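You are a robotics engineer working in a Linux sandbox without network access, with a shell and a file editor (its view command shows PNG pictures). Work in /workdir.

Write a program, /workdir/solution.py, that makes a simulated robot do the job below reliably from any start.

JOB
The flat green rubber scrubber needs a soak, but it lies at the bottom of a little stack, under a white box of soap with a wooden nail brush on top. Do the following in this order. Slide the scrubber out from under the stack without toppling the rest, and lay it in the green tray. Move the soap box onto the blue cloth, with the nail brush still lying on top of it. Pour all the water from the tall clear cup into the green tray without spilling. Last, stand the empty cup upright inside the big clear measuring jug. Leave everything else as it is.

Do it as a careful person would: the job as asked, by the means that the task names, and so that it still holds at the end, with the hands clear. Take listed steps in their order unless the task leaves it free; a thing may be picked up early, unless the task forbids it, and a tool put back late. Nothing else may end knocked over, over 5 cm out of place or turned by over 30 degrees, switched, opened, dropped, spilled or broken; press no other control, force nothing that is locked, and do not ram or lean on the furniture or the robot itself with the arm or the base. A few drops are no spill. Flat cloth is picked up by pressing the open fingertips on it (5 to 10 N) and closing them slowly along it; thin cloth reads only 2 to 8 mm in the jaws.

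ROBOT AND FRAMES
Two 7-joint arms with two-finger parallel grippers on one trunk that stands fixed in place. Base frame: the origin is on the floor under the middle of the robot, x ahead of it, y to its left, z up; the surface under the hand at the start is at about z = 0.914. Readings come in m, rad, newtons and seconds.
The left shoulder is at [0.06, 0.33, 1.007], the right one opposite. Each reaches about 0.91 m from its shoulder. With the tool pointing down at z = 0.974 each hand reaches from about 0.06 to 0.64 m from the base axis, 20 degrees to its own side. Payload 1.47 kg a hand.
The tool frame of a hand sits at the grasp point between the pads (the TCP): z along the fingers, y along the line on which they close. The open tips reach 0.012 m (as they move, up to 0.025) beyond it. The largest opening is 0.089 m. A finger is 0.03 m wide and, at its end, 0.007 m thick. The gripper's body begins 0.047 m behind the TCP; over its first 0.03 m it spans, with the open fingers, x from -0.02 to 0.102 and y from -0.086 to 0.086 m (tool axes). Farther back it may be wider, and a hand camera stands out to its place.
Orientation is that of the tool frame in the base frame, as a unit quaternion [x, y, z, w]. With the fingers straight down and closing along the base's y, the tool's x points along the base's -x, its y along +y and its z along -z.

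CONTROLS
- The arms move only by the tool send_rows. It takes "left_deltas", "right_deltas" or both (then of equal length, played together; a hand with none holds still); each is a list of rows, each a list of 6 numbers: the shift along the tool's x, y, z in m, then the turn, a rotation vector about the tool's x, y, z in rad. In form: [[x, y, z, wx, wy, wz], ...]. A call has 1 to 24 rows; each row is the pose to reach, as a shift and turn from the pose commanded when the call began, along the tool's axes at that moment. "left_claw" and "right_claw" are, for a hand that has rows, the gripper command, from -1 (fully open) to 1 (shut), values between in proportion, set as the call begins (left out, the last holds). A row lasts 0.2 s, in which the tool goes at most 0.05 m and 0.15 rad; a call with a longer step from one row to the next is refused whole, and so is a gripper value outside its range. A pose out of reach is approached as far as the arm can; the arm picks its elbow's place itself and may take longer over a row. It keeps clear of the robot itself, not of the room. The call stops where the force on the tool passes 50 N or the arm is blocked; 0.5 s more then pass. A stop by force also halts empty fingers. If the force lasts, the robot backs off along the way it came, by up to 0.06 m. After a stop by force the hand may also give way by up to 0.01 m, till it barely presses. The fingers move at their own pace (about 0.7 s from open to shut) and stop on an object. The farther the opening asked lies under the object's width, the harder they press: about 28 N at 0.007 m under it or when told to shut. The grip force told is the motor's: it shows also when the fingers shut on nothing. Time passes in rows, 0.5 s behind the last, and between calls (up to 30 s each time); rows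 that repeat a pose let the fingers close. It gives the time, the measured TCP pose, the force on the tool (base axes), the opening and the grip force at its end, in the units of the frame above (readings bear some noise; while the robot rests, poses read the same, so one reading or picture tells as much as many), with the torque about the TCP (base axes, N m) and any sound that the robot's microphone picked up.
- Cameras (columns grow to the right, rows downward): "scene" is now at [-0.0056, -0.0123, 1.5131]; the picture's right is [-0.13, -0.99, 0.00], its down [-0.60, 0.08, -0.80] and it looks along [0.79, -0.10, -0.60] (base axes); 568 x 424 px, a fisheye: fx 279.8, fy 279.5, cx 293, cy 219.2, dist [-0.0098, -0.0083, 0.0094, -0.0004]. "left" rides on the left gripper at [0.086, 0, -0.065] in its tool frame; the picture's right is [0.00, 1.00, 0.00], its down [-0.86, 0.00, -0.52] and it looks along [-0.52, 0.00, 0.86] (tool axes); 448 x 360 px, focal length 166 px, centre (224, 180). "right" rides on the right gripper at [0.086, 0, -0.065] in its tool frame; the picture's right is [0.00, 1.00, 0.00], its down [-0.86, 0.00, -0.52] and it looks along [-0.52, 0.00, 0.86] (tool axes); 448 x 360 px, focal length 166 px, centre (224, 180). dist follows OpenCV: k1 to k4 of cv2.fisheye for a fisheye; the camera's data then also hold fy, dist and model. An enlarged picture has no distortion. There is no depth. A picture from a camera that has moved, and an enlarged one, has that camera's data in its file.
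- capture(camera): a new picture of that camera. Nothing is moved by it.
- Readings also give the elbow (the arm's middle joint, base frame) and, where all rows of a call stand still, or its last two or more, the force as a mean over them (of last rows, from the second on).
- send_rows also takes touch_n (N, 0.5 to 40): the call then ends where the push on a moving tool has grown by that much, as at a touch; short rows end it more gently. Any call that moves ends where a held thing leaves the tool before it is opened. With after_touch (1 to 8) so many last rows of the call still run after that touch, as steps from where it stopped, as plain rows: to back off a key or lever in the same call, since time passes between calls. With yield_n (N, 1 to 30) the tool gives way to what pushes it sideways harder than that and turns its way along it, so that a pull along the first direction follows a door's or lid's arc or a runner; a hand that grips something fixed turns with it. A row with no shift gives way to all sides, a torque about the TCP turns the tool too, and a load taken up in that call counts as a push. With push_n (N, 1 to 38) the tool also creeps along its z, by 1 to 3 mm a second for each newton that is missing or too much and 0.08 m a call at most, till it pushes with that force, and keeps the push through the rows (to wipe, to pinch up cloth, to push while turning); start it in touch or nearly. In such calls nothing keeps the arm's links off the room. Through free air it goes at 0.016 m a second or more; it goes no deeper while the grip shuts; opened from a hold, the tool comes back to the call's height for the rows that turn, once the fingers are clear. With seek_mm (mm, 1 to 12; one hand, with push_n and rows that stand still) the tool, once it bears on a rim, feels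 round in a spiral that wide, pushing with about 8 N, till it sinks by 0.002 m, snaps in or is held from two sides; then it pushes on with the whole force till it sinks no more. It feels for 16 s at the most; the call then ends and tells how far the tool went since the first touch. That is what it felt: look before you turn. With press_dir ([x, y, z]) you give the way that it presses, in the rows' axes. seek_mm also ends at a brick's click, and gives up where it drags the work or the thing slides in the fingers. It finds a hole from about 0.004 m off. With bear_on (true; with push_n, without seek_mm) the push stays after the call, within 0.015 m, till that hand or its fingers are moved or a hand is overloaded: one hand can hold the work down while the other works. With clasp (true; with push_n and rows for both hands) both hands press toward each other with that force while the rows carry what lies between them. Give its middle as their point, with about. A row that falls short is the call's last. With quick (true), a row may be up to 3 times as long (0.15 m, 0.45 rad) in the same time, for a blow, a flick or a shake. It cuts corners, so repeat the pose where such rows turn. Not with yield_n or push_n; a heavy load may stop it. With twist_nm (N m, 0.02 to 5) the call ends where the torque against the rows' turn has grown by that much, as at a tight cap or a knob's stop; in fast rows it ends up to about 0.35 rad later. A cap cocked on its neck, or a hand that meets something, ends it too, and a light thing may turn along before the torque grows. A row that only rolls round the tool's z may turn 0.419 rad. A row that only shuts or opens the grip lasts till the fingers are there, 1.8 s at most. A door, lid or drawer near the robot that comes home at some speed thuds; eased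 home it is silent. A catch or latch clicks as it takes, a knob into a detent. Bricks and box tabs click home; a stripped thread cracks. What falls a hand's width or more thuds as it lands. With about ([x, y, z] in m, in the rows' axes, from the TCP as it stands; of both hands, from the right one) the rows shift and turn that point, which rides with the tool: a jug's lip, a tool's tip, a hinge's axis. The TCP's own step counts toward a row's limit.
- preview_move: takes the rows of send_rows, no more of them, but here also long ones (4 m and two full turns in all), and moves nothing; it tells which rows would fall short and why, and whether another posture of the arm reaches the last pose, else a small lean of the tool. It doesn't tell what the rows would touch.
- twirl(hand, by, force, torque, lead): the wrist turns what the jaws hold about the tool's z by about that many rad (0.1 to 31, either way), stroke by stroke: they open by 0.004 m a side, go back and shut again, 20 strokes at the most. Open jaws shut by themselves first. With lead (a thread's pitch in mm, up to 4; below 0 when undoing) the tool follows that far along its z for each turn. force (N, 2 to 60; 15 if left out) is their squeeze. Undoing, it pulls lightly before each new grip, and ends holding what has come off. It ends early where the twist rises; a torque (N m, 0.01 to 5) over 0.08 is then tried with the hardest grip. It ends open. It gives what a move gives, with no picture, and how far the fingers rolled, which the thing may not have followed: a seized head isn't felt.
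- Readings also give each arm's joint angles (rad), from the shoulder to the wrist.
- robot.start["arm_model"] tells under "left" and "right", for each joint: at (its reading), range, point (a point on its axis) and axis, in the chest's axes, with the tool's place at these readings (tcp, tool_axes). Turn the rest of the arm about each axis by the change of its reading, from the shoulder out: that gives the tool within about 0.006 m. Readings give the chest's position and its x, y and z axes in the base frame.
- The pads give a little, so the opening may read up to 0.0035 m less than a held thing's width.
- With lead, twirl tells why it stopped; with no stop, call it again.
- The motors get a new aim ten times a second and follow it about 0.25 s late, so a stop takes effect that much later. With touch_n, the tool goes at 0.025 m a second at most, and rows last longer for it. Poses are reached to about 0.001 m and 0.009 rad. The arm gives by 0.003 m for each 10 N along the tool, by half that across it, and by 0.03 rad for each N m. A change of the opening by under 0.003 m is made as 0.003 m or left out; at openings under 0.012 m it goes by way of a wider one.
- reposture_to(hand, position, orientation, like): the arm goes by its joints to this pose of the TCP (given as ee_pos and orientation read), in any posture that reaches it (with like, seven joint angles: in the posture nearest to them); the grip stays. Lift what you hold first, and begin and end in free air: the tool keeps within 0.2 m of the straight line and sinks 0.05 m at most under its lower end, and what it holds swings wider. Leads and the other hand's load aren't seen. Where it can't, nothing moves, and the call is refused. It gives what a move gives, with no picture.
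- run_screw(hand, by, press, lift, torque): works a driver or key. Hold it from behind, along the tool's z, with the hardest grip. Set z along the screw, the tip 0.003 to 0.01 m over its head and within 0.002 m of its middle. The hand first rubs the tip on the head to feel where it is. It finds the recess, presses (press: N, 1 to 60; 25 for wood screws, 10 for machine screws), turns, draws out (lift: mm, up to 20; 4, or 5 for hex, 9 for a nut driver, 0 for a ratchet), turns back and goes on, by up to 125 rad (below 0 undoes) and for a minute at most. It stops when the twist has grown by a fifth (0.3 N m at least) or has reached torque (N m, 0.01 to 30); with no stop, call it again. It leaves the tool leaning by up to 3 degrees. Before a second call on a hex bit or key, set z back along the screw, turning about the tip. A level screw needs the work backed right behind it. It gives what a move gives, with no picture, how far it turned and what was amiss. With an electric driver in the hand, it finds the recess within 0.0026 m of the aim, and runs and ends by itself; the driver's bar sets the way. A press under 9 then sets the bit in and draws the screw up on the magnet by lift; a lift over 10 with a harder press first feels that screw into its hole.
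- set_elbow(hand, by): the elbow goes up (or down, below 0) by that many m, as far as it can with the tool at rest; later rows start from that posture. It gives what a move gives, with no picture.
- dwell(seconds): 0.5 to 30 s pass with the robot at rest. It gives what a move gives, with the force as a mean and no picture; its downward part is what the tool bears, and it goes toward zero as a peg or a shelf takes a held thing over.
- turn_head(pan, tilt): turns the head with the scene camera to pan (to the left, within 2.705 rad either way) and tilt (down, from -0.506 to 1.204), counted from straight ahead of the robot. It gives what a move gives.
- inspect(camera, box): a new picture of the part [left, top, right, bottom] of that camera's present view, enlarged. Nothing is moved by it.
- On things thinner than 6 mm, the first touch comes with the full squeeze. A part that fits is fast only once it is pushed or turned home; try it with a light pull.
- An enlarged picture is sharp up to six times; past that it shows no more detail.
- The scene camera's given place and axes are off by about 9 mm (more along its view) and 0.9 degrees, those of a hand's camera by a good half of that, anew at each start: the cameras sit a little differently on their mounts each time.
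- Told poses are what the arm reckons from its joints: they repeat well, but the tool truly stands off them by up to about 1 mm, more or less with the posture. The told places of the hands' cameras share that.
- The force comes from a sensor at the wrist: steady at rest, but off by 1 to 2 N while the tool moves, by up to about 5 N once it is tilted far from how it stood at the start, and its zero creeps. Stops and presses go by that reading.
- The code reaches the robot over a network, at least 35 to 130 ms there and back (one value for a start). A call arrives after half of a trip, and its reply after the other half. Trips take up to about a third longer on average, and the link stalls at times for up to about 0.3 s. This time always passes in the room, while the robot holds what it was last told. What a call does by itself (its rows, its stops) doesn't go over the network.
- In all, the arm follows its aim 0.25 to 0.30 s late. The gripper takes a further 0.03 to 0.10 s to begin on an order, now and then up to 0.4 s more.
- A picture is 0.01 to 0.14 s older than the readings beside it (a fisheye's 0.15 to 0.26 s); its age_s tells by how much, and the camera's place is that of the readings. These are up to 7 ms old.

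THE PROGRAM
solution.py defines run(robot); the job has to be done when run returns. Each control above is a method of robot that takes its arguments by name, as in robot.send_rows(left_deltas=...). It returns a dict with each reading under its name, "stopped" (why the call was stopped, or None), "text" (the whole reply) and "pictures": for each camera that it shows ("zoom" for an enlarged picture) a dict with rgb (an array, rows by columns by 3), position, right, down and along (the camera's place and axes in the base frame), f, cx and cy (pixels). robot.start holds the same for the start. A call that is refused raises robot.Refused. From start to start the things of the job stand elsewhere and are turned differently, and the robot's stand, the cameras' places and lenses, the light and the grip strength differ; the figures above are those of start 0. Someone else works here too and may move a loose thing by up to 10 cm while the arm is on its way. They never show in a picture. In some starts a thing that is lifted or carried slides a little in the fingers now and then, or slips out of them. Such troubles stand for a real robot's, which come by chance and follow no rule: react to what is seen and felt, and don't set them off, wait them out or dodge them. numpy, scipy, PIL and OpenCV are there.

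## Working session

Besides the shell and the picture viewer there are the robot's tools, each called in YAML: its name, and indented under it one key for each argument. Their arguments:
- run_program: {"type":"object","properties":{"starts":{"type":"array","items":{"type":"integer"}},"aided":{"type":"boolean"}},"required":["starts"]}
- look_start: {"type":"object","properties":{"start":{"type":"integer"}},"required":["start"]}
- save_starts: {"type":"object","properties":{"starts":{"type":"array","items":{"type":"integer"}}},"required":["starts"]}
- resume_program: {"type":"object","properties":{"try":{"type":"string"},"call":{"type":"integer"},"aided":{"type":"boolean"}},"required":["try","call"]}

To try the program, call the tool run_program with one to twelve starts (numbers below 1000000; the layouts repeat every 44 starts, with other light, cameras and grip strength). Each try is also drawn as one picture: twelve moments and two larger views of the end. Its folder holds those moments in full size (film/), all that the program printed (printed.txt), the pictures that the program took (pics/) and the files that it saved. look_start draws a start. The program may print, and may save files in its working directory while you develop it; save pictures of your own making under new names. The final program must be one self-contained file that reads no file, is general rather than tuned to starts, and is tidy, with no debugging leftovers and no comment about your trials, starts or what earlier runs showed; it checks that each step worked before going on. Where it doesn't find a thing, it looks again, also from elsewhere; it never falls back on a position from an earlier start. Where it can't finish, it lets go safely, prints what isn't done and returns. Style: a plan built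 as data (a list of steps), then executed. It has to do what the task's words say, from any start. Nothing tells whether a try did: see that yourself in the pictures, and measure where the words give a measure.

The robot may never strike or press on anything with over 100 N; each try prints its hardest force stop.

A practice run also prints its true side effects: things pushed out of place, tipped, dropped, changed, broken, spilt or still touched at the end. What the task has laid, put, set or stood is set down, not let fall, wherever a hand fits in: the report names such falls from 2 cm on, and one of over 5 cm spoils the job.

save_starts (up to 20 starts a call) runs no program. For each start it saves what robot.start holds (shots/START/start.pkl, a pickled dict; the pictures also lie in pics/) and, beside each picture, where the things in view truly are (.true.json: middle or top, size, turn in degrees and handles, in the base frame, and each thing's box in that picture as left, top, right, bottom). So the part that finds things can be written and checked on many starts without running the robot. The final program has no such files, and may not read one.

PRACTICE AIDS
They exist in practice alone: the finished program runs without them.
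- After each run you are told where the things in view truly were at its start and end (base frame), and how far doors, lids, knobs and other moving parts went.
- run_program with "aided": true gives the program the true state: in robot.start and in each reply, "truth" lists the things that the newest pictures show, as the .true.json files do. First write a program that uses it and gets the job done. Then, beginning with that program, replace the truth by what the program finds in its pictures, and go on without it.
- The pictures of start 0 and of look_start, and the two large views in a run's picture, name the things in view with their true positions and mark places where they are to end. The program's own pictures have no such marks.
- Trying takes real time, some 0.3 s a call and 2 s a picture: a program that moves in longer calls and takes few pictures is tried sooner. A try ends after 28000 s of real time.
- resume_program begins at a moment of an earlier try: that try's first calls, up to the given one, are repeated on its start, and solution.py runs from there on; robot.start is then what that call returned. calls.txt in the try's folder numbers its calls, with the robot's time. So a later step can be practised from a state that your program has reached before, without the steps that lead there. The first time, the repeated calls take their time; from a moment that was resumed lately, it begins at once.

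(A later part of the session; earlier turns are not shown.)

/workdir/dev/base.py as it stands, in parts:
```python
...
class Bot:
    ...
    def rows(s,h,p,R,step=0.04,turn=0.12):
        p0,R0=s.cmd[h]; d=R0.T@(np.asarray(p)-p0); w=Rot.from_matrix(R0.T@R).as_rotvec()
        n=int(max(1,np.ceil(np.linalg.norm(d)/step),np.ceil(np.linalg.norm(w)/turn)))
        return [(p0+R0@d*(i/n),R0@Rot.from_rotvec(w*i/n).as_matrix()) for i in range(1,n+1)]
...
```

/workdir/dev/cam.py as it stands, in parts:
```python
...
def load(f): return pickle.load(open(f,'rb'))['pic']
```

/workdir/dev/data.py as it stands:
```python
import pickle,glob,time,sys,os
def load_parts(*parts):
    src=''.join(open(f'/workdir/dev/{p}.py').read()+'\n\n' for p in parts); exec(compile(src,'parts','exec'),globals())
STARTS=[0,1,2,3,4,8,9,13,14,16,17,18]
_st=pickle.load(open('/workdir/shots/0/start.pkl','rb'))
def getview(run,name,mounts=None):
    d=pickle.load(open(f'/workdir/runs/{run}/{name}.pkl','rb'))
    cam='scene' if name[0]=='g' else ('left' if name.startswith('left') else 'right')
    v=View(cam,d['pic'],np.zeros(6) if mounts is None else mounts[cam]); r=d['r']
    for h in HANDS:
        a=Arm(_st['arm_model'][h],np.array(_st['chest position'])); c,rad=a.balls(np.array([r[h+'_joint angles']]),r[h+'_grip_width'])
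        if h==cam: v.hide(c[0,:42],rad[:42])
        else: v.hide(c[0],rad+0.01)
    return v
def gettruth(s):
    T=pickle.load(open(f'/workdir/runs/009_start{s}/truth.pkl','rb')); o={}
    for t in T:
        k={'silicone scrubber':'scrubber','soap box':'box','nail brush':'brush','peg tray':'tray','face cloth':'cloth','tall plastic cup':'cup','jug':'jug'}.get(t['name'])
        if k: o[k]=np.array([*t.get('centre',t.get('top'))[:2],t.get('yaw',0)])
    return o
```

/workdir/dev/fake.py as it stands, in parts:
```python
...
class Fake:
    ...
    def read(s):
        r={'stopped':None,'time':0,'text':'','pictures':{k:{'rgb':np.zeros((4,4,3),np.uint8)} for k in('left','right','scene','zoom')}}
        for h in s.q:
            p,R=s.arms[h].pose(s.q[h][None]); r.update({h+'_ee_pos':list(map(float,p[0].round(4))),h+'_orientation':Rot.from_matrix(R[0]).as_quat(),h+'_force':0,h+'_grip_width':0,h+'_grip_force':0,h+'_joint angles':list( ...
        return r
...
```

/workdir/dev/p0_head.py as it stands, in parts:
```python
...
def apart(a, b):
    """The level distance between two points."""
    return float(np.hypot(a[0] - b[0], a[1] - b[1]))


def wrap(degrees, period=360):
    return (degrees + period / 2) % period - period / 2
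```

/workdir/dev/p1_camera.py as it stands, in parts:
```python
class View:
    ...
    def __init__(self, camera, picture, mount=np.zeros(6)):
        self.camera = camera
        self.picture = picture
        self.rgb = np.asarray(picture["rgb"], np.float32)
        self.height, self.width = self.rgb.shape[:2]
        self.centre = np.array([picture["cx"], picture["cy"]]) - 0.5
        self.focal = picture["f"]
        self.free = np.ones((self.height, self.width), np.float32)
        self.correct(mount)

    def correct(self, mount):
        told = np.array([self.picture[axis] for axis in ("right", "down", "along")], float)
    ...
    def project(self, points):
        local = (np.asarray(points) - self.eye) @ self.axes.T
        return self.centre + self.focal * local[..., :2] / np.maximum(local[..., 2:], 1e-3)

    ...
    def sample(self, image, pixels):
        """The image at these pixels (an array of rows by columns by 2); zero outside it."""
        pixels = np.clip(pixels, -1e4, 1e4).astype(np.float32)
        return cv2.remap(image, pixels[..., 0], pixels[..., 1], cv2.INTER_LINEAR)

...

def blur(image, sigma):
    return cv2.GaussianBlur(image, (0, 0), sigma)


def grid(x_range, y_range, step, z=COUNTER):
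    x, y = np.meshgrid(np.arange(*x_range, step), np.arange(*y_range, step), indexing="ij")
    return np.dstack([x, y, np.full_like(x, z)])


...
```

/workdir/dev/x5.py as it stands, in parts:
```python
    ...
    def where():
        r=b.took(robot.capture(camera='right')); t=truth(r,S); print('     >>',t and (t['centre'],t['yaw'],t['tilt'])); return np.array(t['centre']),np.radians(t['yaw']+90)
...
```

View /workdir/tmp/m1.png

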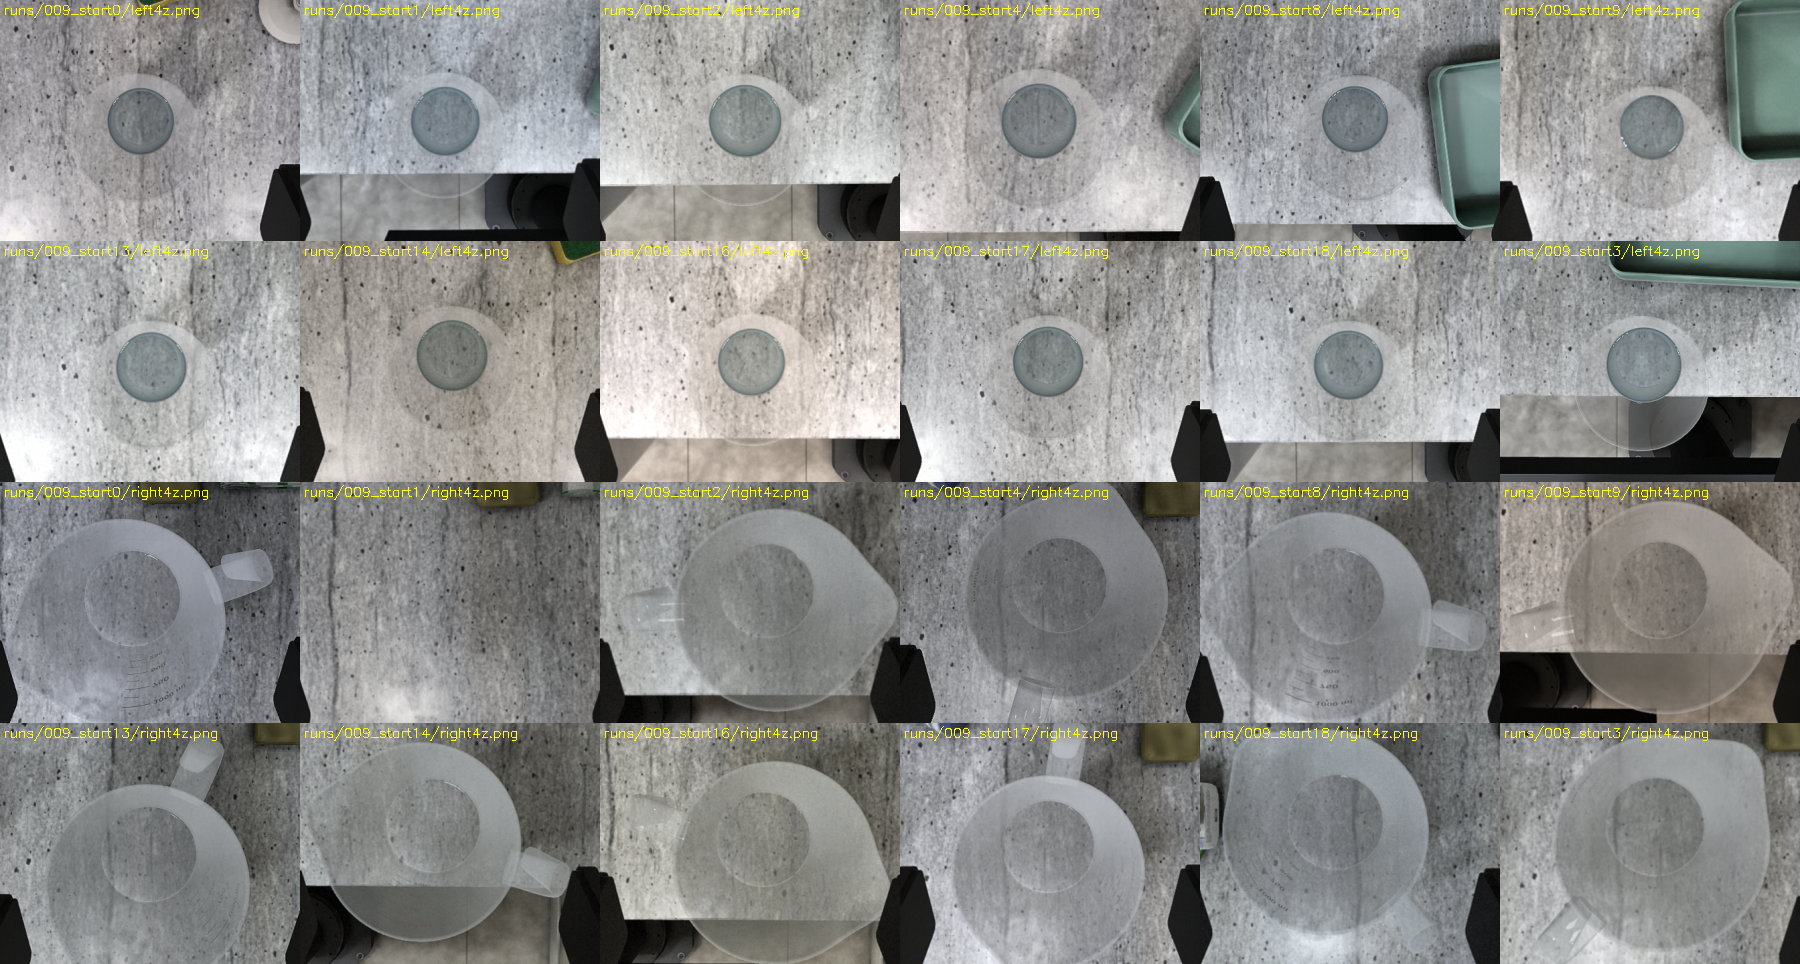

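```bash
cd /workdir; cat > dev/c4.py <<'E'
exec(open('/workdir/dev/data.py').read()); load_parts('p0_head','p1_camera','arm')
M=pickle.load(open('/workdir/tmp/mounts.pkl','rb')); rows=[]
for s in (0,16,14,8):
    o=[]
    for n in 'gz0 left0z left3z'.split():
        v=getview(f'009_start{s}',n,M[s]); g=v.rgb.mean(2)
        band=blur(g,0.8)-blur(g,2.0); c=np.log(blur(np.abs(band),2.5)+0.2)
        c=np.clip(128+(c-np.median(c))*130,0,255).astype(np.uint8)
        for im in (v.rgb[...,::-1].astype(np.uint8),np.dstack([c]*3)):
            if n=='gz0': im=im[150:510,120:568]
            o.append(cv2.resize(im,(320,257),interpolation=cv2.INTER_AREA))
    rows.append(np.hstack(o))
cv2.imwrite('tmp/m1.png',np.vstack(rows))
E
python3 dev/c4.py
```

```text
(no output)
```

View /workdir/tmp/m1.png

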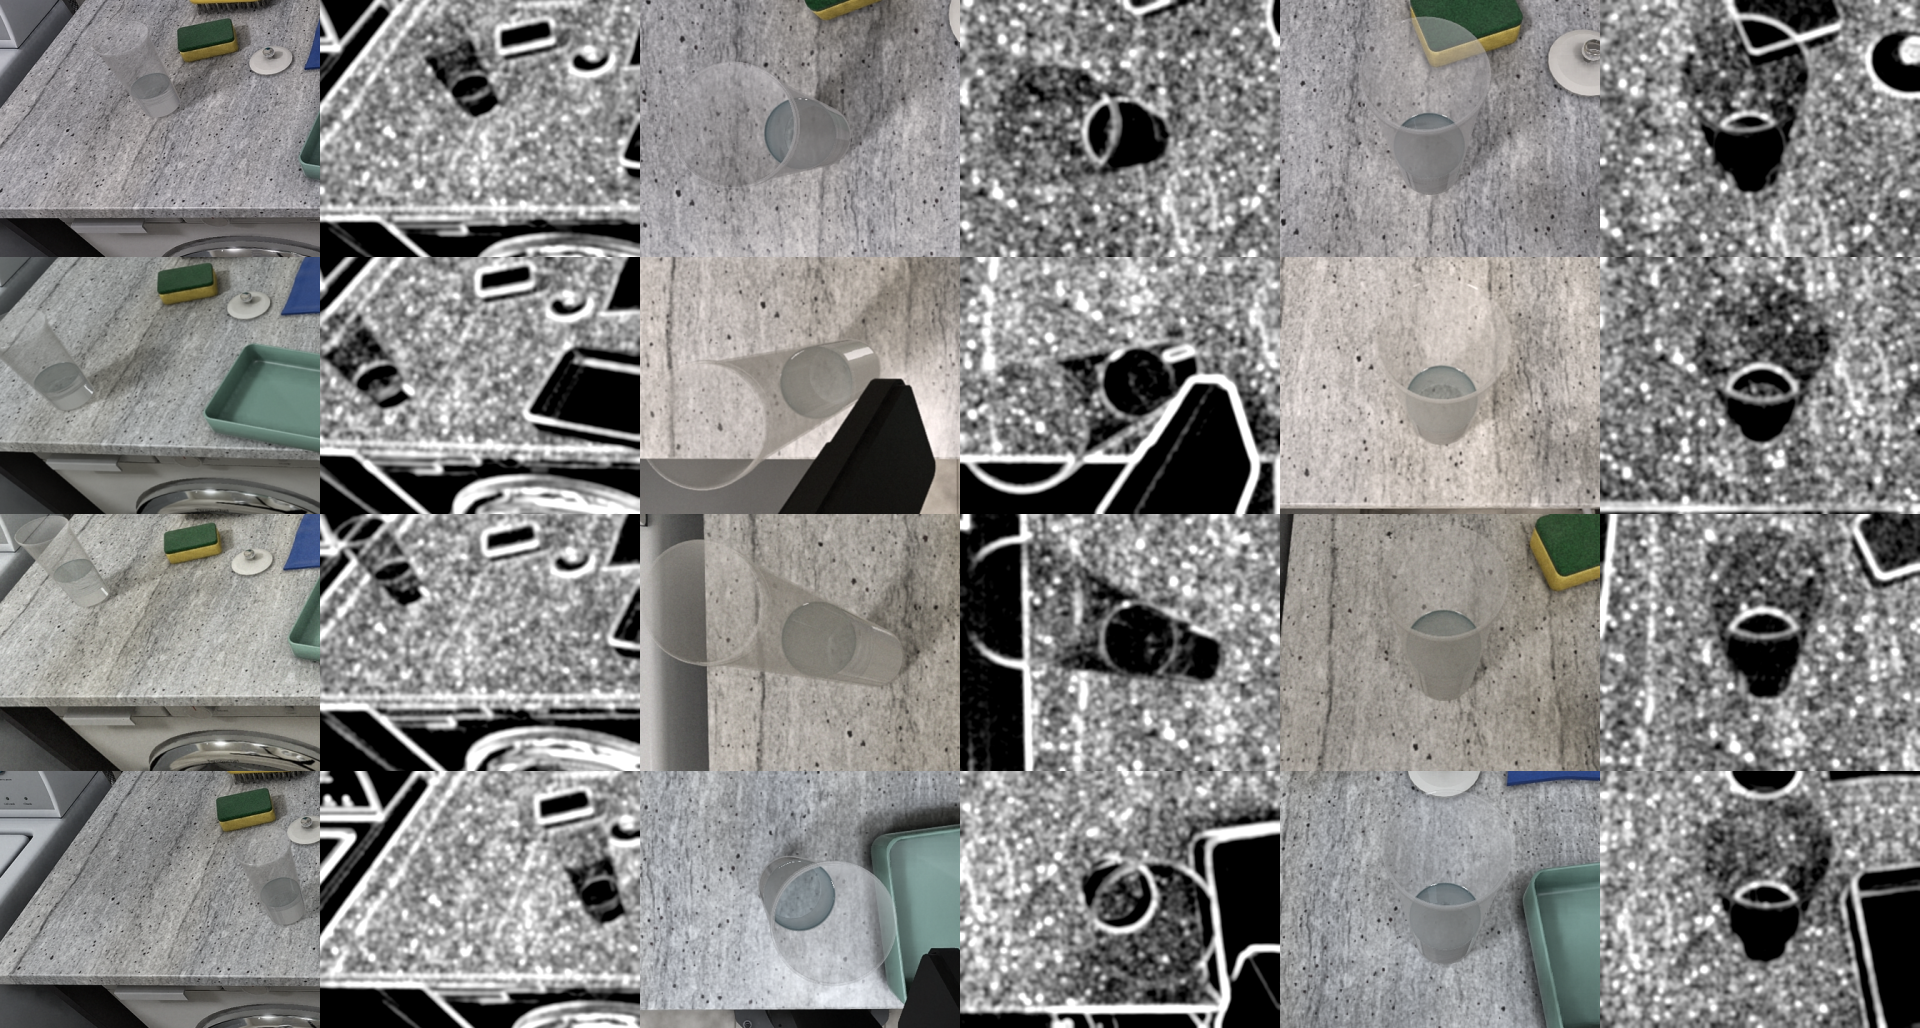

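```bash
cd /workdir; python3 - <<'E'
import numpy as np
P=np.array([(290,121),(262,138),(245,160),(170,325),(100,490),(99,505),(110,520),(170,540),(240,560),(295,566),(350,558),(390,538),(430,495),(455,440),(468,375),(460,310),(435,245),(400,195),(360,152),(320,127)])
X=(320-P[:,1])/4570-0.004; Y=(320-P[:,0])/4570-0.002
Q=np.c_[X+0.009,Y-0.006]; print(Q.min(0),Q.max(0)); print([tuple(int(round(v*1000)) for v in q) for q in Q])
x,y=Q.T; a=x*np.roll(y,-1)-np.roll(x,-1)*y; print(a.sum()/2, ((Q+np.roll(Q,-1,0))*a[:,None]).sum(0)/(3*a.sum()))
for d in range(0,180,10):
    n=np.array([np.cos(np.radians(d)),np.sin(np.radians(d))]); t=np.array([-n[1],n[0]]); w=Q@n; print(d,round(np.ptp(w),4),round(Q[w.argmax()]@t,3),round(Q[w.argmin()]@t,3),end=' | ')
E
cat > dev/p2_find.py <<'E'
class Prism:
    """An upright coloured thing: its outline (anticlockwise), the heights of the coloured part and its colour."""

    def __init__(self, corners, low, high, hue, hue_span, saturation, period):
        ring = np.vstack([corners, corners[:1]])
        along = np.r_[0, np.cumsum(np.linalg.norm(np.diff(ring, axis=0), axis=1))]
        spots = np.linspace(0, along[-1], 96, endpoint=False)
        self.outline = np.interp(spots, along, ring[:, 0]) + 1j * np.interp(spots, along, ring[:, 1])
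        self.normals = -1j * (np.roll(self.outline, -1) - np.roll(self.outline, 1))
        self.normals /= np.abs(self.normals)
        self.low, self.high, self.period = low, high, period
        self.colour = (hue, hue_span, saturation)


@dataclass(frozen=True)
class Vessel:
    """A clear round thing that widens from its foot to its rim."""
    foot: float
    rim: float
    height: float

    def radius(self, z):
        return self.foot + (self.rim - self.foot) * z / self.height


def rounded(length, width, radius):
    """A rectangle with round corners whose length lies along y."""
    angles = np.radians(np.arange(0, 360, 15) + 7.5)
    way = np.column_stack([np.cos(angles), np.sin(angles)])
    return np.sign(way) * [width / 2 - radius, length / 2 - radius] + radius * way


SCRUBBER = Prism(np.array([(48.5, -1.4), (44.8, 4.7), (40, 8.4), (-32.2, 40.1), (-35.5, 40.4), (-38.8, 38), (-43.1, 24.8),
                           (-47.5, 9.5), (-48.8, -2.5), (-47.1, -14.6), (-42.7, -23.3), (-33.3, -32.1), (-21.3, -37.5),
                           (-7, -40.4), (7.2, -38.6), (21.4, -33.2), (32.4, -25.5), (41.8, -16.8), (47.2, -8)]) / 1000,
                 0.002, 0.012, 233, 9, 0.7, 360)
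BRUSH = Prism(rounded(0.095, 0.036, 0.012), 0.019, 0.031, 304, 12, 0.36, 180)
BOX = Prism(rounded(0.092, 0.062, 0.003), 0.0, 0.034, 0, 0, 1, 180)
TRAY = Prism(rounded(0.2, 0.15, 0.014), 0.004, 0.04, 193, 18, 0.14, 180)
CLOTH = Prism(rounded(0.265, 0.265, 0.004), 0.002, 0.004, 126, 12, 0.5, 90)
CUP = Vessel(0.028, 0.0365, 0.145)
JUG = Vessel(0.052, 0.06, 0.145)


def lift(flat, z):
    """Points in space from level places given as complex numbers."""
    return np.stack(np.broadcast_arrays(flat.real, flat.imag, z), -1)


def placed(poses, flat):
    return (poses[:, :1] + 1j * poses[:, 1:2]) + flat * np.exp(1j * np.radians(poses[:, 2:3]))


def around(pose, spans, steps):
    axes = [middle + step * np.arange(-round(span / step), round(span / step) + 1) for middle, span, step in zip(pose, spans, steps)]
    return np.stack(np.meshgrid(*axes, indexing="ij"), -1).reshape(-1, len(pose))


def scores_of(score, poses):
    return np.concatenate([score(poses[i:i + 4000]) for i in range(0, len(poses), 4000)])


def best_near(score, pose, spans, steps):
    poses = around(pose, spans, steps)
    return poses[scores_of(score, poses).argmax()]


def peaks(poses, scores, spacing, count):
    """The best poses that lie at least this far apart."""
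    found = []
    for _ in range(count):
        found.append(poses[scores.argmax()])
        scores = np.where(np.linalg.norm(poses[:, :2] - found[-1][:2], axis=1) < spacing, -np.inf, scores)
    return found


def colour_edge(views, shape, poses, base, gap):
    """How much of the outline has the colour inside and not outside, and how much of it is in view (both per view)."""
    outline = placed(poses, shape.outline)
    normals = shape.normals * np.exp(1j * np.radians(poses[:, 2:3]))
    found, seen = 0, 0
    for view in views:
        facing = (normals.conj() * (complex(*view.eye[:2]) - outline)).real > 0
        z = base + np.where(facing, shape.low, shape.high)
        inner, outer = (view.project(lift(outline + side * gap * normals, z)) for side in (-1, 1))
        free, colour = view.sample(view.free, inner) * view.sample(view.free, outer), view.coloured(*shape.colour)
        found = found + (free * (view.sample(colour, inner) - view.sample(colour, outer))).mean(1)
        seen = seen + free.mean(1)
    return found, seen


def fit_prism(views, shape, guess, base, span=0.02, turn=180):
    """The pose (x, y, degrees) near the guess that suits the pictures best, and how well (0 to 1)."""
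    size = np.abs(shape.outline).max()
    pose, turn = np.array(guess, float), min(turn, shape.period / 2)
    for step in (size / 10, 0.002, 0.0005):
        degrees = np.degrees(step / size)
        pose = best_near(lambda poses: colour_edge(views, shape, poses, base, max(step, 0.0012))[0],
                         pose, (span, span, turn), (step, step, degrees))
        span, turn = step, 1.5 * degrees
    found, seen = colour_edge(views, shape, pose[None], base, max(0.003, size / 20))
    return pose, float(found[0] / max(seen[0], 0.3))


def search_prism(views, shape, base, places):
    """Fits the shape at the places that show the most of its colour."""
    inside = np.concatenate([np.abs(shape.outline).min() * part * np.exp(2j * np.pi * np.arange(8) / 8) for part in (0.45, 0.9)])

    def filled(poses):
        points = lift(placed(poses, inside), base + shape.high)
        shown = [(view.sample(view.coloured(*shape.colour) * view.free, view.project(points)).mean(1),
                  view.sample(view.free, view.project(points)).mean(1)) for view in views]
        colour, seen = np.sum(shown, 0)
        return colour / (seen + 0.2)

    size = np.abs(shape.outline).max()
    fits = [fit_prism(views, shape, guess, base, 0.6 * size) for guess in peaks(places, scores_of(filled, places), 1.5 * size, 3)]
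    return max(fits, key=lambda fit: fit[1])


def edge_strength(view, points, normals):
    """The strength of a steady edge along short curves; points and normals are poses by curves by samples by 3."""
    pixels = view.project(points)
    across = view.project(points + 0.001 * normals) - pixels
    along = np.gradient(pixels, axis=2)
    across = np.stack([-along[..., 1], along[..., 0]], -1) / (np.linalg.norm(along, axis=-1, keepdims=True) + 1e-6)
    slopes = view.sample(view.slopes(), pixels.reshape(len(pixels), -1, 2)).reshape(pixels.shape)
    return np.abs(np.sum(slopes * across, -1).mean(2))


def veil_score(views, vessel, poses):
    """How much duller the counter's speckle is through both walls of the vessel than beside it."""
    heights = np.linspace(0.08, 0.92, 8)[:, None] * vessel.height
    radii = vessel.radius(heights)
    middle = (poses[:, 0] + 1j * poses[:, 1])[:, None, None]
    sums = np.zeros((4, 2, len(poses)))
    for view in views:
        offset = complex(*view.eye[:2]) - middle
        toward = offset / np.abs(offset)
        slant = np.clip(np.abs(offset[:, 0, 0]) / (view.eye[2] - COUNTER) / 0.2 - 1.5, 0, 1)
        edge = np.arccos(np.clip(vessel.radius(view.eye[2] - COUNTER) / np.abs(offset), 0, 1))
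        parts = [(radii * np.exp(1j * edge * np.linspace(-0.72, 0.72, 7)), heights),
                 ((radii + [0.005, 0.012]) * np.exp(1j * edge), heights), ((radii + [0.005, 0.012]) * np.exp(-1j * edge), heights),
                 ((vessel.foot + np.array([[0.005], [0.012]])) * np.exp(1j * edge * np.linspace(-0.8, 0.8, 5)), 0.0)]
        for total, (flat, z) in zip(sums, parts):
            pixels = view.project(lift(middle + toward * flat, COUNTER + z)).reshape(len(poses), -1, 2)
            total += slant * view.sample(view.veil(), pixels).mean(1).T
    body = sums[0, 0] / (sums[0, 1] + 0.1)
    beside = (sums[1:, 0] + 0.05 * body) / (sums[1:, 1] + 0.1)
    return body - 0.5 * (beside.mean(0) + beside.max(0))


def vessel_edges(views, vessel, poses):
    """How clearly the pictures show the vessel's rim, sides and foot."""
    middle = (poses[:, 0] + 1j * poses[:, 1])[:, None, None]
    heights = np.linspace(0, vessel.height, 36).reshape(3, 12)
    strengths = []
    for view in views:
        offset = complex(*view.eye[:2]) - middle
        toward = offset / np.abs(offset)
        edge = np.arccos(np.clip(vessel.radius(view.eye[2] - COUNTER) / np.abs(offset), 0, 1))
        curves = [(vessel.rim * np.exp(2j * np.pi * np.arange(120).reshape(10, 12) / 120) + 0 * middle, vessel.height),
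                  (vessel.foot * toward * np.exp(1j * np.linspace(-1.4, 1.4, 36).reshape(3, 12)), 0.003)]
        curves += [(vessel.radius(heights) * toward * np.exp(1j * side * edge), heights) for side in (-1, 1)]
        points = np.concatenate([lift(middle + flat, COUNTER + z) for flat, z in curves], 1)
        strengths.append(edge_strength(view, points, 0).mean(1))
    return np.mean(strengths, 0)


E
python3 - <<'E'
s=open('/workdir/dev/p1_camera.py').read()
s=s.replace('''        self.correct(mount)

    def correct''','''        self.maps = {}
        self.correct(mount)

    def correct''')
s=s.replace('''

def blur(image''','''
    def chroma(self):
        """Colour as a complex number, red and blue against green, with the counter's grey at zero."""
        if "chroma" not in self.maps:
            shade = np.log(blur(self.rgb, 0.8) + 6)
            colour, grey = shade[..., 0] - shade[..., 1] + 1j * (shade[..., 2] - shade[..., 1]), 0
            for reach in (0.2, 0.1):
                near = colour[(np.abs(colour - grey) < reach) & (shade[..., 1] > 4.3)]
                if len(near) > 500:
                    grey = complex(np.median(near.real), np.median(near.imag))
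            self.maps["chroma"] = colour - grey
        return self.maps["chroma"]

    def coloured(self, hue, hue_span, saturation):
        """How fully each pixel has this colour, from 0 to 1."""
        if hue not in self.maps:
            colour = self.chroma() * np.exp(-1j * np.radians(hue))
            stray = np.abs(colour.imag) / (0.02 + np.abs(colour.real) * np.tan(np.radians(hue_span)))
            self.maps[hue] = (np.clip(colour.real / saturation, 0, 1) * np.clip(3 - 2.5 * stray, 0, 1)).astype(np.float32)
        return self.maps[hue]

    def speckle(self):
        """The local contrast, that of the bare counter, and the pixels that are grey enough to be the counter."""
        if "speckle" not in self.maps:
            grey = self.rgb.mean(2)
            plain = (np.abs(blur(self.chroma().real, 1.5) + 1j * blur(self.chroma().imag, 1.5)) < 0.09) & (blur(grey, 2) > 60)
            plain = cv2.erode(plain.astype(np.float32), np.ones((5, 5))) * self.free
            contrast = blur(np.abs(blur(grey, 0.8) - blur(grey, 2.0)), 2.5) + 0.2
            self.maps["speckle"] = contrast, np.percentile(contrast[plain > 0], 60) if plain.any() else 1.0, plain
        return self.maps["speckle"]

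    def veil(self):
        """Two layers: how much of the speckle is lost (0 to 1) where that can be told, and where it can."""
        if "veil" not in self.maps:
            contrast, usual, plain = self.speckle()
            self.maps["veil"] = np.dstack([np.clip(np.log(usual / contrast) / 0.8, 0, 1) * plain, plain]).astype(np.float32)
        return self.maps["veil"]

    def slopes(self):
        """The brightness gradient, scaled by the local contrast so that faint and strong edges count alike."""
        if "slopes" not in self.maps:
            grey = blur(self.rgb.mean(2), 1.0)
            slopes = np.dstack([np.gradient(grey, axis=1), np.gradient(grey, axis=0)])
            size = blur(np.linalg.norm(slopes, axis=2), 3) + 0.3
            self.maps["slopes"] = (slopes * (self.free / size)[..., None]).astype(np.float32)
        return self.maps["slopes"]


def blur(image''',1)
open('/workdir/dev/p1_camera.py','w').write(s)
E
cat > dev/c5.py <<'E'
exec(open('/workdir/dev/data.py').read()); load_parts('p0_head','p1_camera','p2_find','arm')
np.set_printoptions(precision=1,suppress=True,linewidth=200)
M=pickle.load(open('/workdir/tmp/mounts.pkl','rb'))
places=grid((0.26,0.9),(-0.75,0.75),0.008,0).reshape(-1,3)
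def err(p,t,per=360,off=90): return np.r_[(p[:2]-t[:2])*1000,wrap(p[2]-t[2]-off,per)]
for s in STARTS:
    T=gettruth(s); G=lambda ns:[getview(f'009_start{s}',n,M[s]) for n in ns.split()]
    V=G('gz0 gz1 gz2 left0 left2 right2'); t=time.time(); print(s,end=' ')
    for k,sh,base in(('brush',BRUSH,0.961),('tray',TRAY,COUNTER),('cloth',CLOTH,COUNTER)):
        p,q=search_prism(V,sh,base,places); print(k,err(p,T[k],sh.period),'%.2f'%q,end=' ')
        if k=='brush': bp=p
    for n in('left2z','right2z'):
        Z=G(n); p,q=fit_prism(Z,BRUSH,bp,0.961,0.01,10); print('z',err(p,T['brush'],180),'%.2f'%q,end=' ')
    pl=grid((0.26,0.72),(-0.75,0.75),0.005,0).reshape(-1,3)
    for k,ve in(('cup',CUP),('jug',JUG)):
        sc=scores_of(lambda P:veil_score(V[:3],ve,P),pl); pk=peaks(pl,sc,0.08,3)
        print('\n    ',k,[(((p[:2]-T[k][:2])*1000).round().tolist(),round(float(veil_score(V[:3],ve,p[None])[0]),2)) for p in pk],end=' ')
    print('%.1fs'%(time.time()-t))
E
python3 dev/c5.py
```

```text
[-0.04882932 -0.04038512] [0.04854486 0.04035886]
[(49, -1), (45, 5), (40, 8), (4, 25), (-32, 40), (-35, 40), (-39, 38), (-43, 25), (-48, 10), (-49, -3), (-47, -15), (-43, -23), (-33, -32), (-21, -38), (-7, -40), (7, -39), (21, -33), (32, -26), (42, -17), (47, -8)]
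0.005285684872802838 [-0.00581681 -0.00326341]
0 0.0974 -0.001 -0.003 | 10 0.0965 -0.01 -0.006 | 20 0.0943 -0.018 0.002 | 30 0.09 -0.026 0.001 | 40 0.0851 -0.025 0.01 | 50 0.0784 -0.031 0.005 | 60 0.0717 -0.03 0.013 | 70 0.0693 0.044 0.007 | 80 0.0749 0.039 -0.0 | 90 0.0807 0.035 0.007 | 100 0.0852 0.028 -0.0 | 110 0.0888 0.02 0.006 | 120 0.0921 0.011 -0.002 | 130 0.0943 0.005 -0.008 | 140 0.0968 -0.004 -0.014 | 150 0.0975 -0.013 -0.017 | 160 0.0965 -0.022 -0.009 | 170 0.0965 -0.001 -0.007 | 0 brush [ 0.   0.3 -0.6] 0.78 tray [ 0.1  0.5 -0.2] 0.96 cloth [ 2.5  0.  -2. ] 0.94 z [-0.5  2.3 -0.9] 0.93 z [ 0.  -0.2  0. ] 0.95 
     cup [([9.0, 10.0], 0.58), ([194.0, 280.0], 0.39), ([109.0, -565.0], 0.32)] 
     jug [([14.0, -12.0], 0.55), ([49.0, 893.0], 0.42), ([199.0, 1193.0], 0.35)] 13.9s
1 brush [ 0.5 -0.1 -0.6] 0.76 tray [ 0.7 -0.3  0.2] 0.92 cloth [ 2.5 -1.5 -2. ] 0.93 z [ 0.  -0.6 -0.2] 0.95 z [ 0.  -0.1  0. ] 0.93 
     cup [([5.0, 1.0], 0.62), ([215.0, -444.0], 0.34), ([315.0, -744.0], 0.33)] 
     jug [([-237.0, 1165.0], 0.35), ([-22.0, 665.0], 0.34), ([93.0, 355.0], 0.29)] 15.3s
2 brush [0.3 0.5 0. ] 0.78 tray [ 1.   0.4 -0.5] 0.96 cloth [ 2.5 -0.5 -1.7] 0.96 z [-0.7  1.3  0. ] 0.89 z [-0.2  0.5  0. ] 0.93 
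     cup [([7.0, 6.0], 0.47), ([-178.0, -134.0], 0.43), ([197.0, -564.0], 0.4)] 
     jug [([6.0, -5.0], 0.68), ([-174.0, 585.0], 0.33), ([-219.0, -85.0], 0.33)] 13.7s
3 brush [ 0.5 -0.7 -0.6] 0.75 tray [ 1.  -1.2  0.2] 0.92 cloth [ 0.5 -2.  -1.9] 0.91 z [ 0.   2.1 -0.2] 0.93 z [ 0.  -0.7 -0.2] 0.92 
     cup [([0.0, -4.0], 0.61), ([350.0, 556.0], 0.36), ([240.0, -289.0], 0.32)] 
     jug [([7.0, -3.0], 0.58), ([-118.0, 512.0], 0.51), ([-43.0, 1097.0], 0.33)] 13.7s
4 brush [-0.5 -0.2 -0.6] 0.79 tray [ 0.1 -0.9  0. ] 0.94 cloth [ 2.5 -2.  -1.9] 0.95 z [-1.   1.1  0. ] 0.91 z [-1.  -0.2  0. ] 0.91 
     cup [([4.0, -2.0], 0.59), ([154.0, -497.0], 0.36), ([-216.0, -297.0], 0.35)] 
     jug [([3.0, -6.0], 0.59), ([-262.0, 459.0], 0.43), ([-77.0, 789.0], 0.34)] 14.0s
8 brush [1. 0. 0.] 0.74 tray [ 1.   0.3 -0.6] 0.95 cloth [ 4.  -1.  -2.2] 0.95 z [0.5 2.3 0. ] 0.92 z [0.5 0.  0.2] 0.93 
     cup [([5.0, 5.0], 0.69), ([15.0, -675.0], 0.49), ([270.0, 435.0], 0.41)] 
     jug [([-6.0, 736.0], 0.46), ([-16.0, 6.0], 0.45), ([234.0, 1151.0], 0.34)] 14.2s
9 brush [ 0.  -0.3  0. ] 0.71 tray [ 1.5 -0.6 -0.4] 0.96 cloth [ 2.  -1.5 -1.5] 0.93 z [-1.   2.5  0. ] 0.88 z [-0.5 -0.3  0. ] 0.91 
     cup [([5.0, 6.0], 0.62), ([260.0, 416.0], 0.45), ([160.0, -429.0], 0.29)] 
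     jug [([-4.0, 13.0], 0.63), ([71.0, 738.0], 0.41), ([301.0, 1133.0], 0.34)] 13.6s
13 brush [-1.  -0.3 -0.6] 0.77 tray [-0.5 -1.6  0.8] 0.94 cloth [ 1.5 -2.  -2. ] 0.94 z [-1.5  1.   0. ] 0.89 z [-1.  -0.8  0.4] 0.89 
     cup [([-2.0, 2.0], 0.58), ([233.0, 227.0], 0.34), ([148.0, -608.0], 0.32)] 
     jug [([1.0, -5.0], 0.64), ([16.0, 870.0], 0.33), ([126.0, 220.0], 0.31)] 13.5s
14 brush [ 0.3 -0.8 -0.6] 0.78 tray [ 1.5 -1.  -0.5] 0.95 cloth [ 2.5 -2.  -1.9] 0.93 z [-0.2 -0.8 -0.4] 0.90 z [-0.2 -0.8  0. ] 0.92 
     cup [([-140.0, -1066.0], 0.46), ([-320.0, -496.0], 0.4), ([10.0, 4.0], 0.39)] 
     jug [([11.0, -13.0], 0.52), ([-134.0, 622.0], 0.39), ([-134.0, 857.0], 0.3)] 14.6s
16 brush [ 0.5  0.3 -0.6] 0.73 tray [ 0.5  0.6 -0.3] 0.91 cloth [ 3.5 -1.  -1.9] 0.93 z [ 0.   1.3 -0.8] 0.90 z [ 0.  -0.2 -0.2] 0.93 
     cup [([-2.0, 8.0], 0.5), ([283.0, -917.0], 0.34), ([193.0, -617.0], 0.33)] 
     jug [([6.0, -8.0], 0.73), ([31.0, 982.0], 0.36), ([-124.0, 572.0], 0.33)] 13.4s
17 brush [ 0.  -0.2 -0.6] 0.76 tray [ 0.6 -0.8  0.2] 0.97 cloth [ 2.5 -1.5 -1.9] 0.94 z [-0.5  0.3 -0.8] 0.94 z [ 0.  -0.2 -0.4] 0.92 
     cup [([5.0, 2.0], 0.57), ([210.0, 217.0], 0.38), ([120.0, -628.0], 0.33)] 
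     jug [([12.0, -14.0], 0.57), ([42.0, 876.0], 0.35), ([-28.0, 1106.0], 0.3)] 13.8s
18 brush [-0.2  0.3 -0.6] 0.78 tray [0.  0.2 0.4] 0.94 cloth [ 2.5 -1.5 -2. ] 0.95 z [-0.7 -0.2  0.2] 0.91 z [-0.7  0.3  0. ] 0.91 
     cup [([5.0, 9.0], 0.5), ([70.0, -821.0], 0.41), ([180.0, -636.0], 0.39)] 
     jug [([14.0, -11.0], 0.45), ([-251.0, 379.0], 0.37), ([-71.0, 804.0], 0.34)] 13.0s
```

```bash
cd /workdir; cat > dev/c6.py <<'E'
exec(open('/workdir/dev/data.py').read()); load_parts('p0_head','p1_camera','p2_find','arm')
M=pickle.load(open('/workdir/tmp/mounts.pkl','rb'))
# mean |radial gradient| over (radius,height) for rings, and for tangent lines
out=[]
for k,names,rs in(('cup','left0z left1z left3z left4z gz0',np.arange(0.018,0.045,0.00025)),('jug','right0z right1z right3z right4z gz2',np.arange(0.04,0.067,0.00025))):
    zs=np.arange(-0.005,0.155,0.001); ring=np.zeros((len(zs),len(rs))); side=ring.copy()
    for s in STARTS:
        if s==1 and k=='jug': continue
        T=gettruth(s); c=complex(*T[k][:2])
        for n in names.split():
            v=getview(f'009_start{s}',n,M[s])
            for i,z in enumerate(zs):
                P=lift(c+rs[:,None,None]*np.exp(2j*np.pi*np.arange(120).reshape(10,12)/120),COUNTER+z); ring[i]+=edge_strength(v,P,0).mean(1)
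                off=complex(*v.eye[:2])-c
                if abs(off)>0.12:
                    dz=np.linspace(-0.012,0.012,12); e=np.arccos(np.clip((rs+0.065*(v.eye[2]-COUNTER-z))/abs(off),0,1))[:,None,None]
                    P=lift(c+(rs[:,None,None]+0.065*dz)*off/abs(off)*np.exp(1j*e*np.array([[1],[-1]])),COUNTER+z+dz); side[i]+=edge_strength(v,P,0).mean(1)
    for a in(ring,side):
        out.append(cv2.resize(cv2.applyColorMap(cv2.normalize(a,None,0,255,cv2.NORM_MINMAX).astype(np.uint8)[::-1],cv2.COLORMAP_JET),None,fx=4,fy=4))
    i,j=np.unravel_index(ring[120:].argmax(),ring[120:].shape); print(k,'rim',zs[120+i],rs[j]); i,j=np.unravel_index(ring[:20].argmax(),ring[:20].shape); print('foot',zs[i],rs[j])
    print([(round(zs[i],3),round(rs[side[i].argmax()],4)) for i in range(15,150,12)])
cv2.imwrite('tmp/m1.png',np.hstack(out))
E
python3 dev/c6.py | sed 's/np.float64//g'
```

```text
cup rim 0.145 0.03675000000000002
foot 0.005 0.028750000000000008
[((0.01), (0.0278)), ((0.022), (0.0283)), ((0.034), (0.0288)), ((0.046), (0.0295)), ((0.058), (0.03)), ((0.07), (0.0303)), ((0.082), (0.0315)), ((0.094), (0.032)), ((0.106), (0.033)), ((0.118), (0.034)), ((0.13), (0.035)), ((0.142), (0.036))]
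jug rim 0.146 0.05900000000000002
foot 0.005 0.04775000000000001
[((0.01), (0.0508)), ((0.022), (0.0515)), ((0.034), (0.0525)), ((0.046), (0.0533)), ((0.058), (0.054)), ((0.07), (0.055)), ((0.082), (0.0558)), ((0.094), (0.0565)), ((0.106), (0.0573)), ((0.118), (0.0583)), ((0.13), (0.059)), ((0.142), (0.0598))]
```

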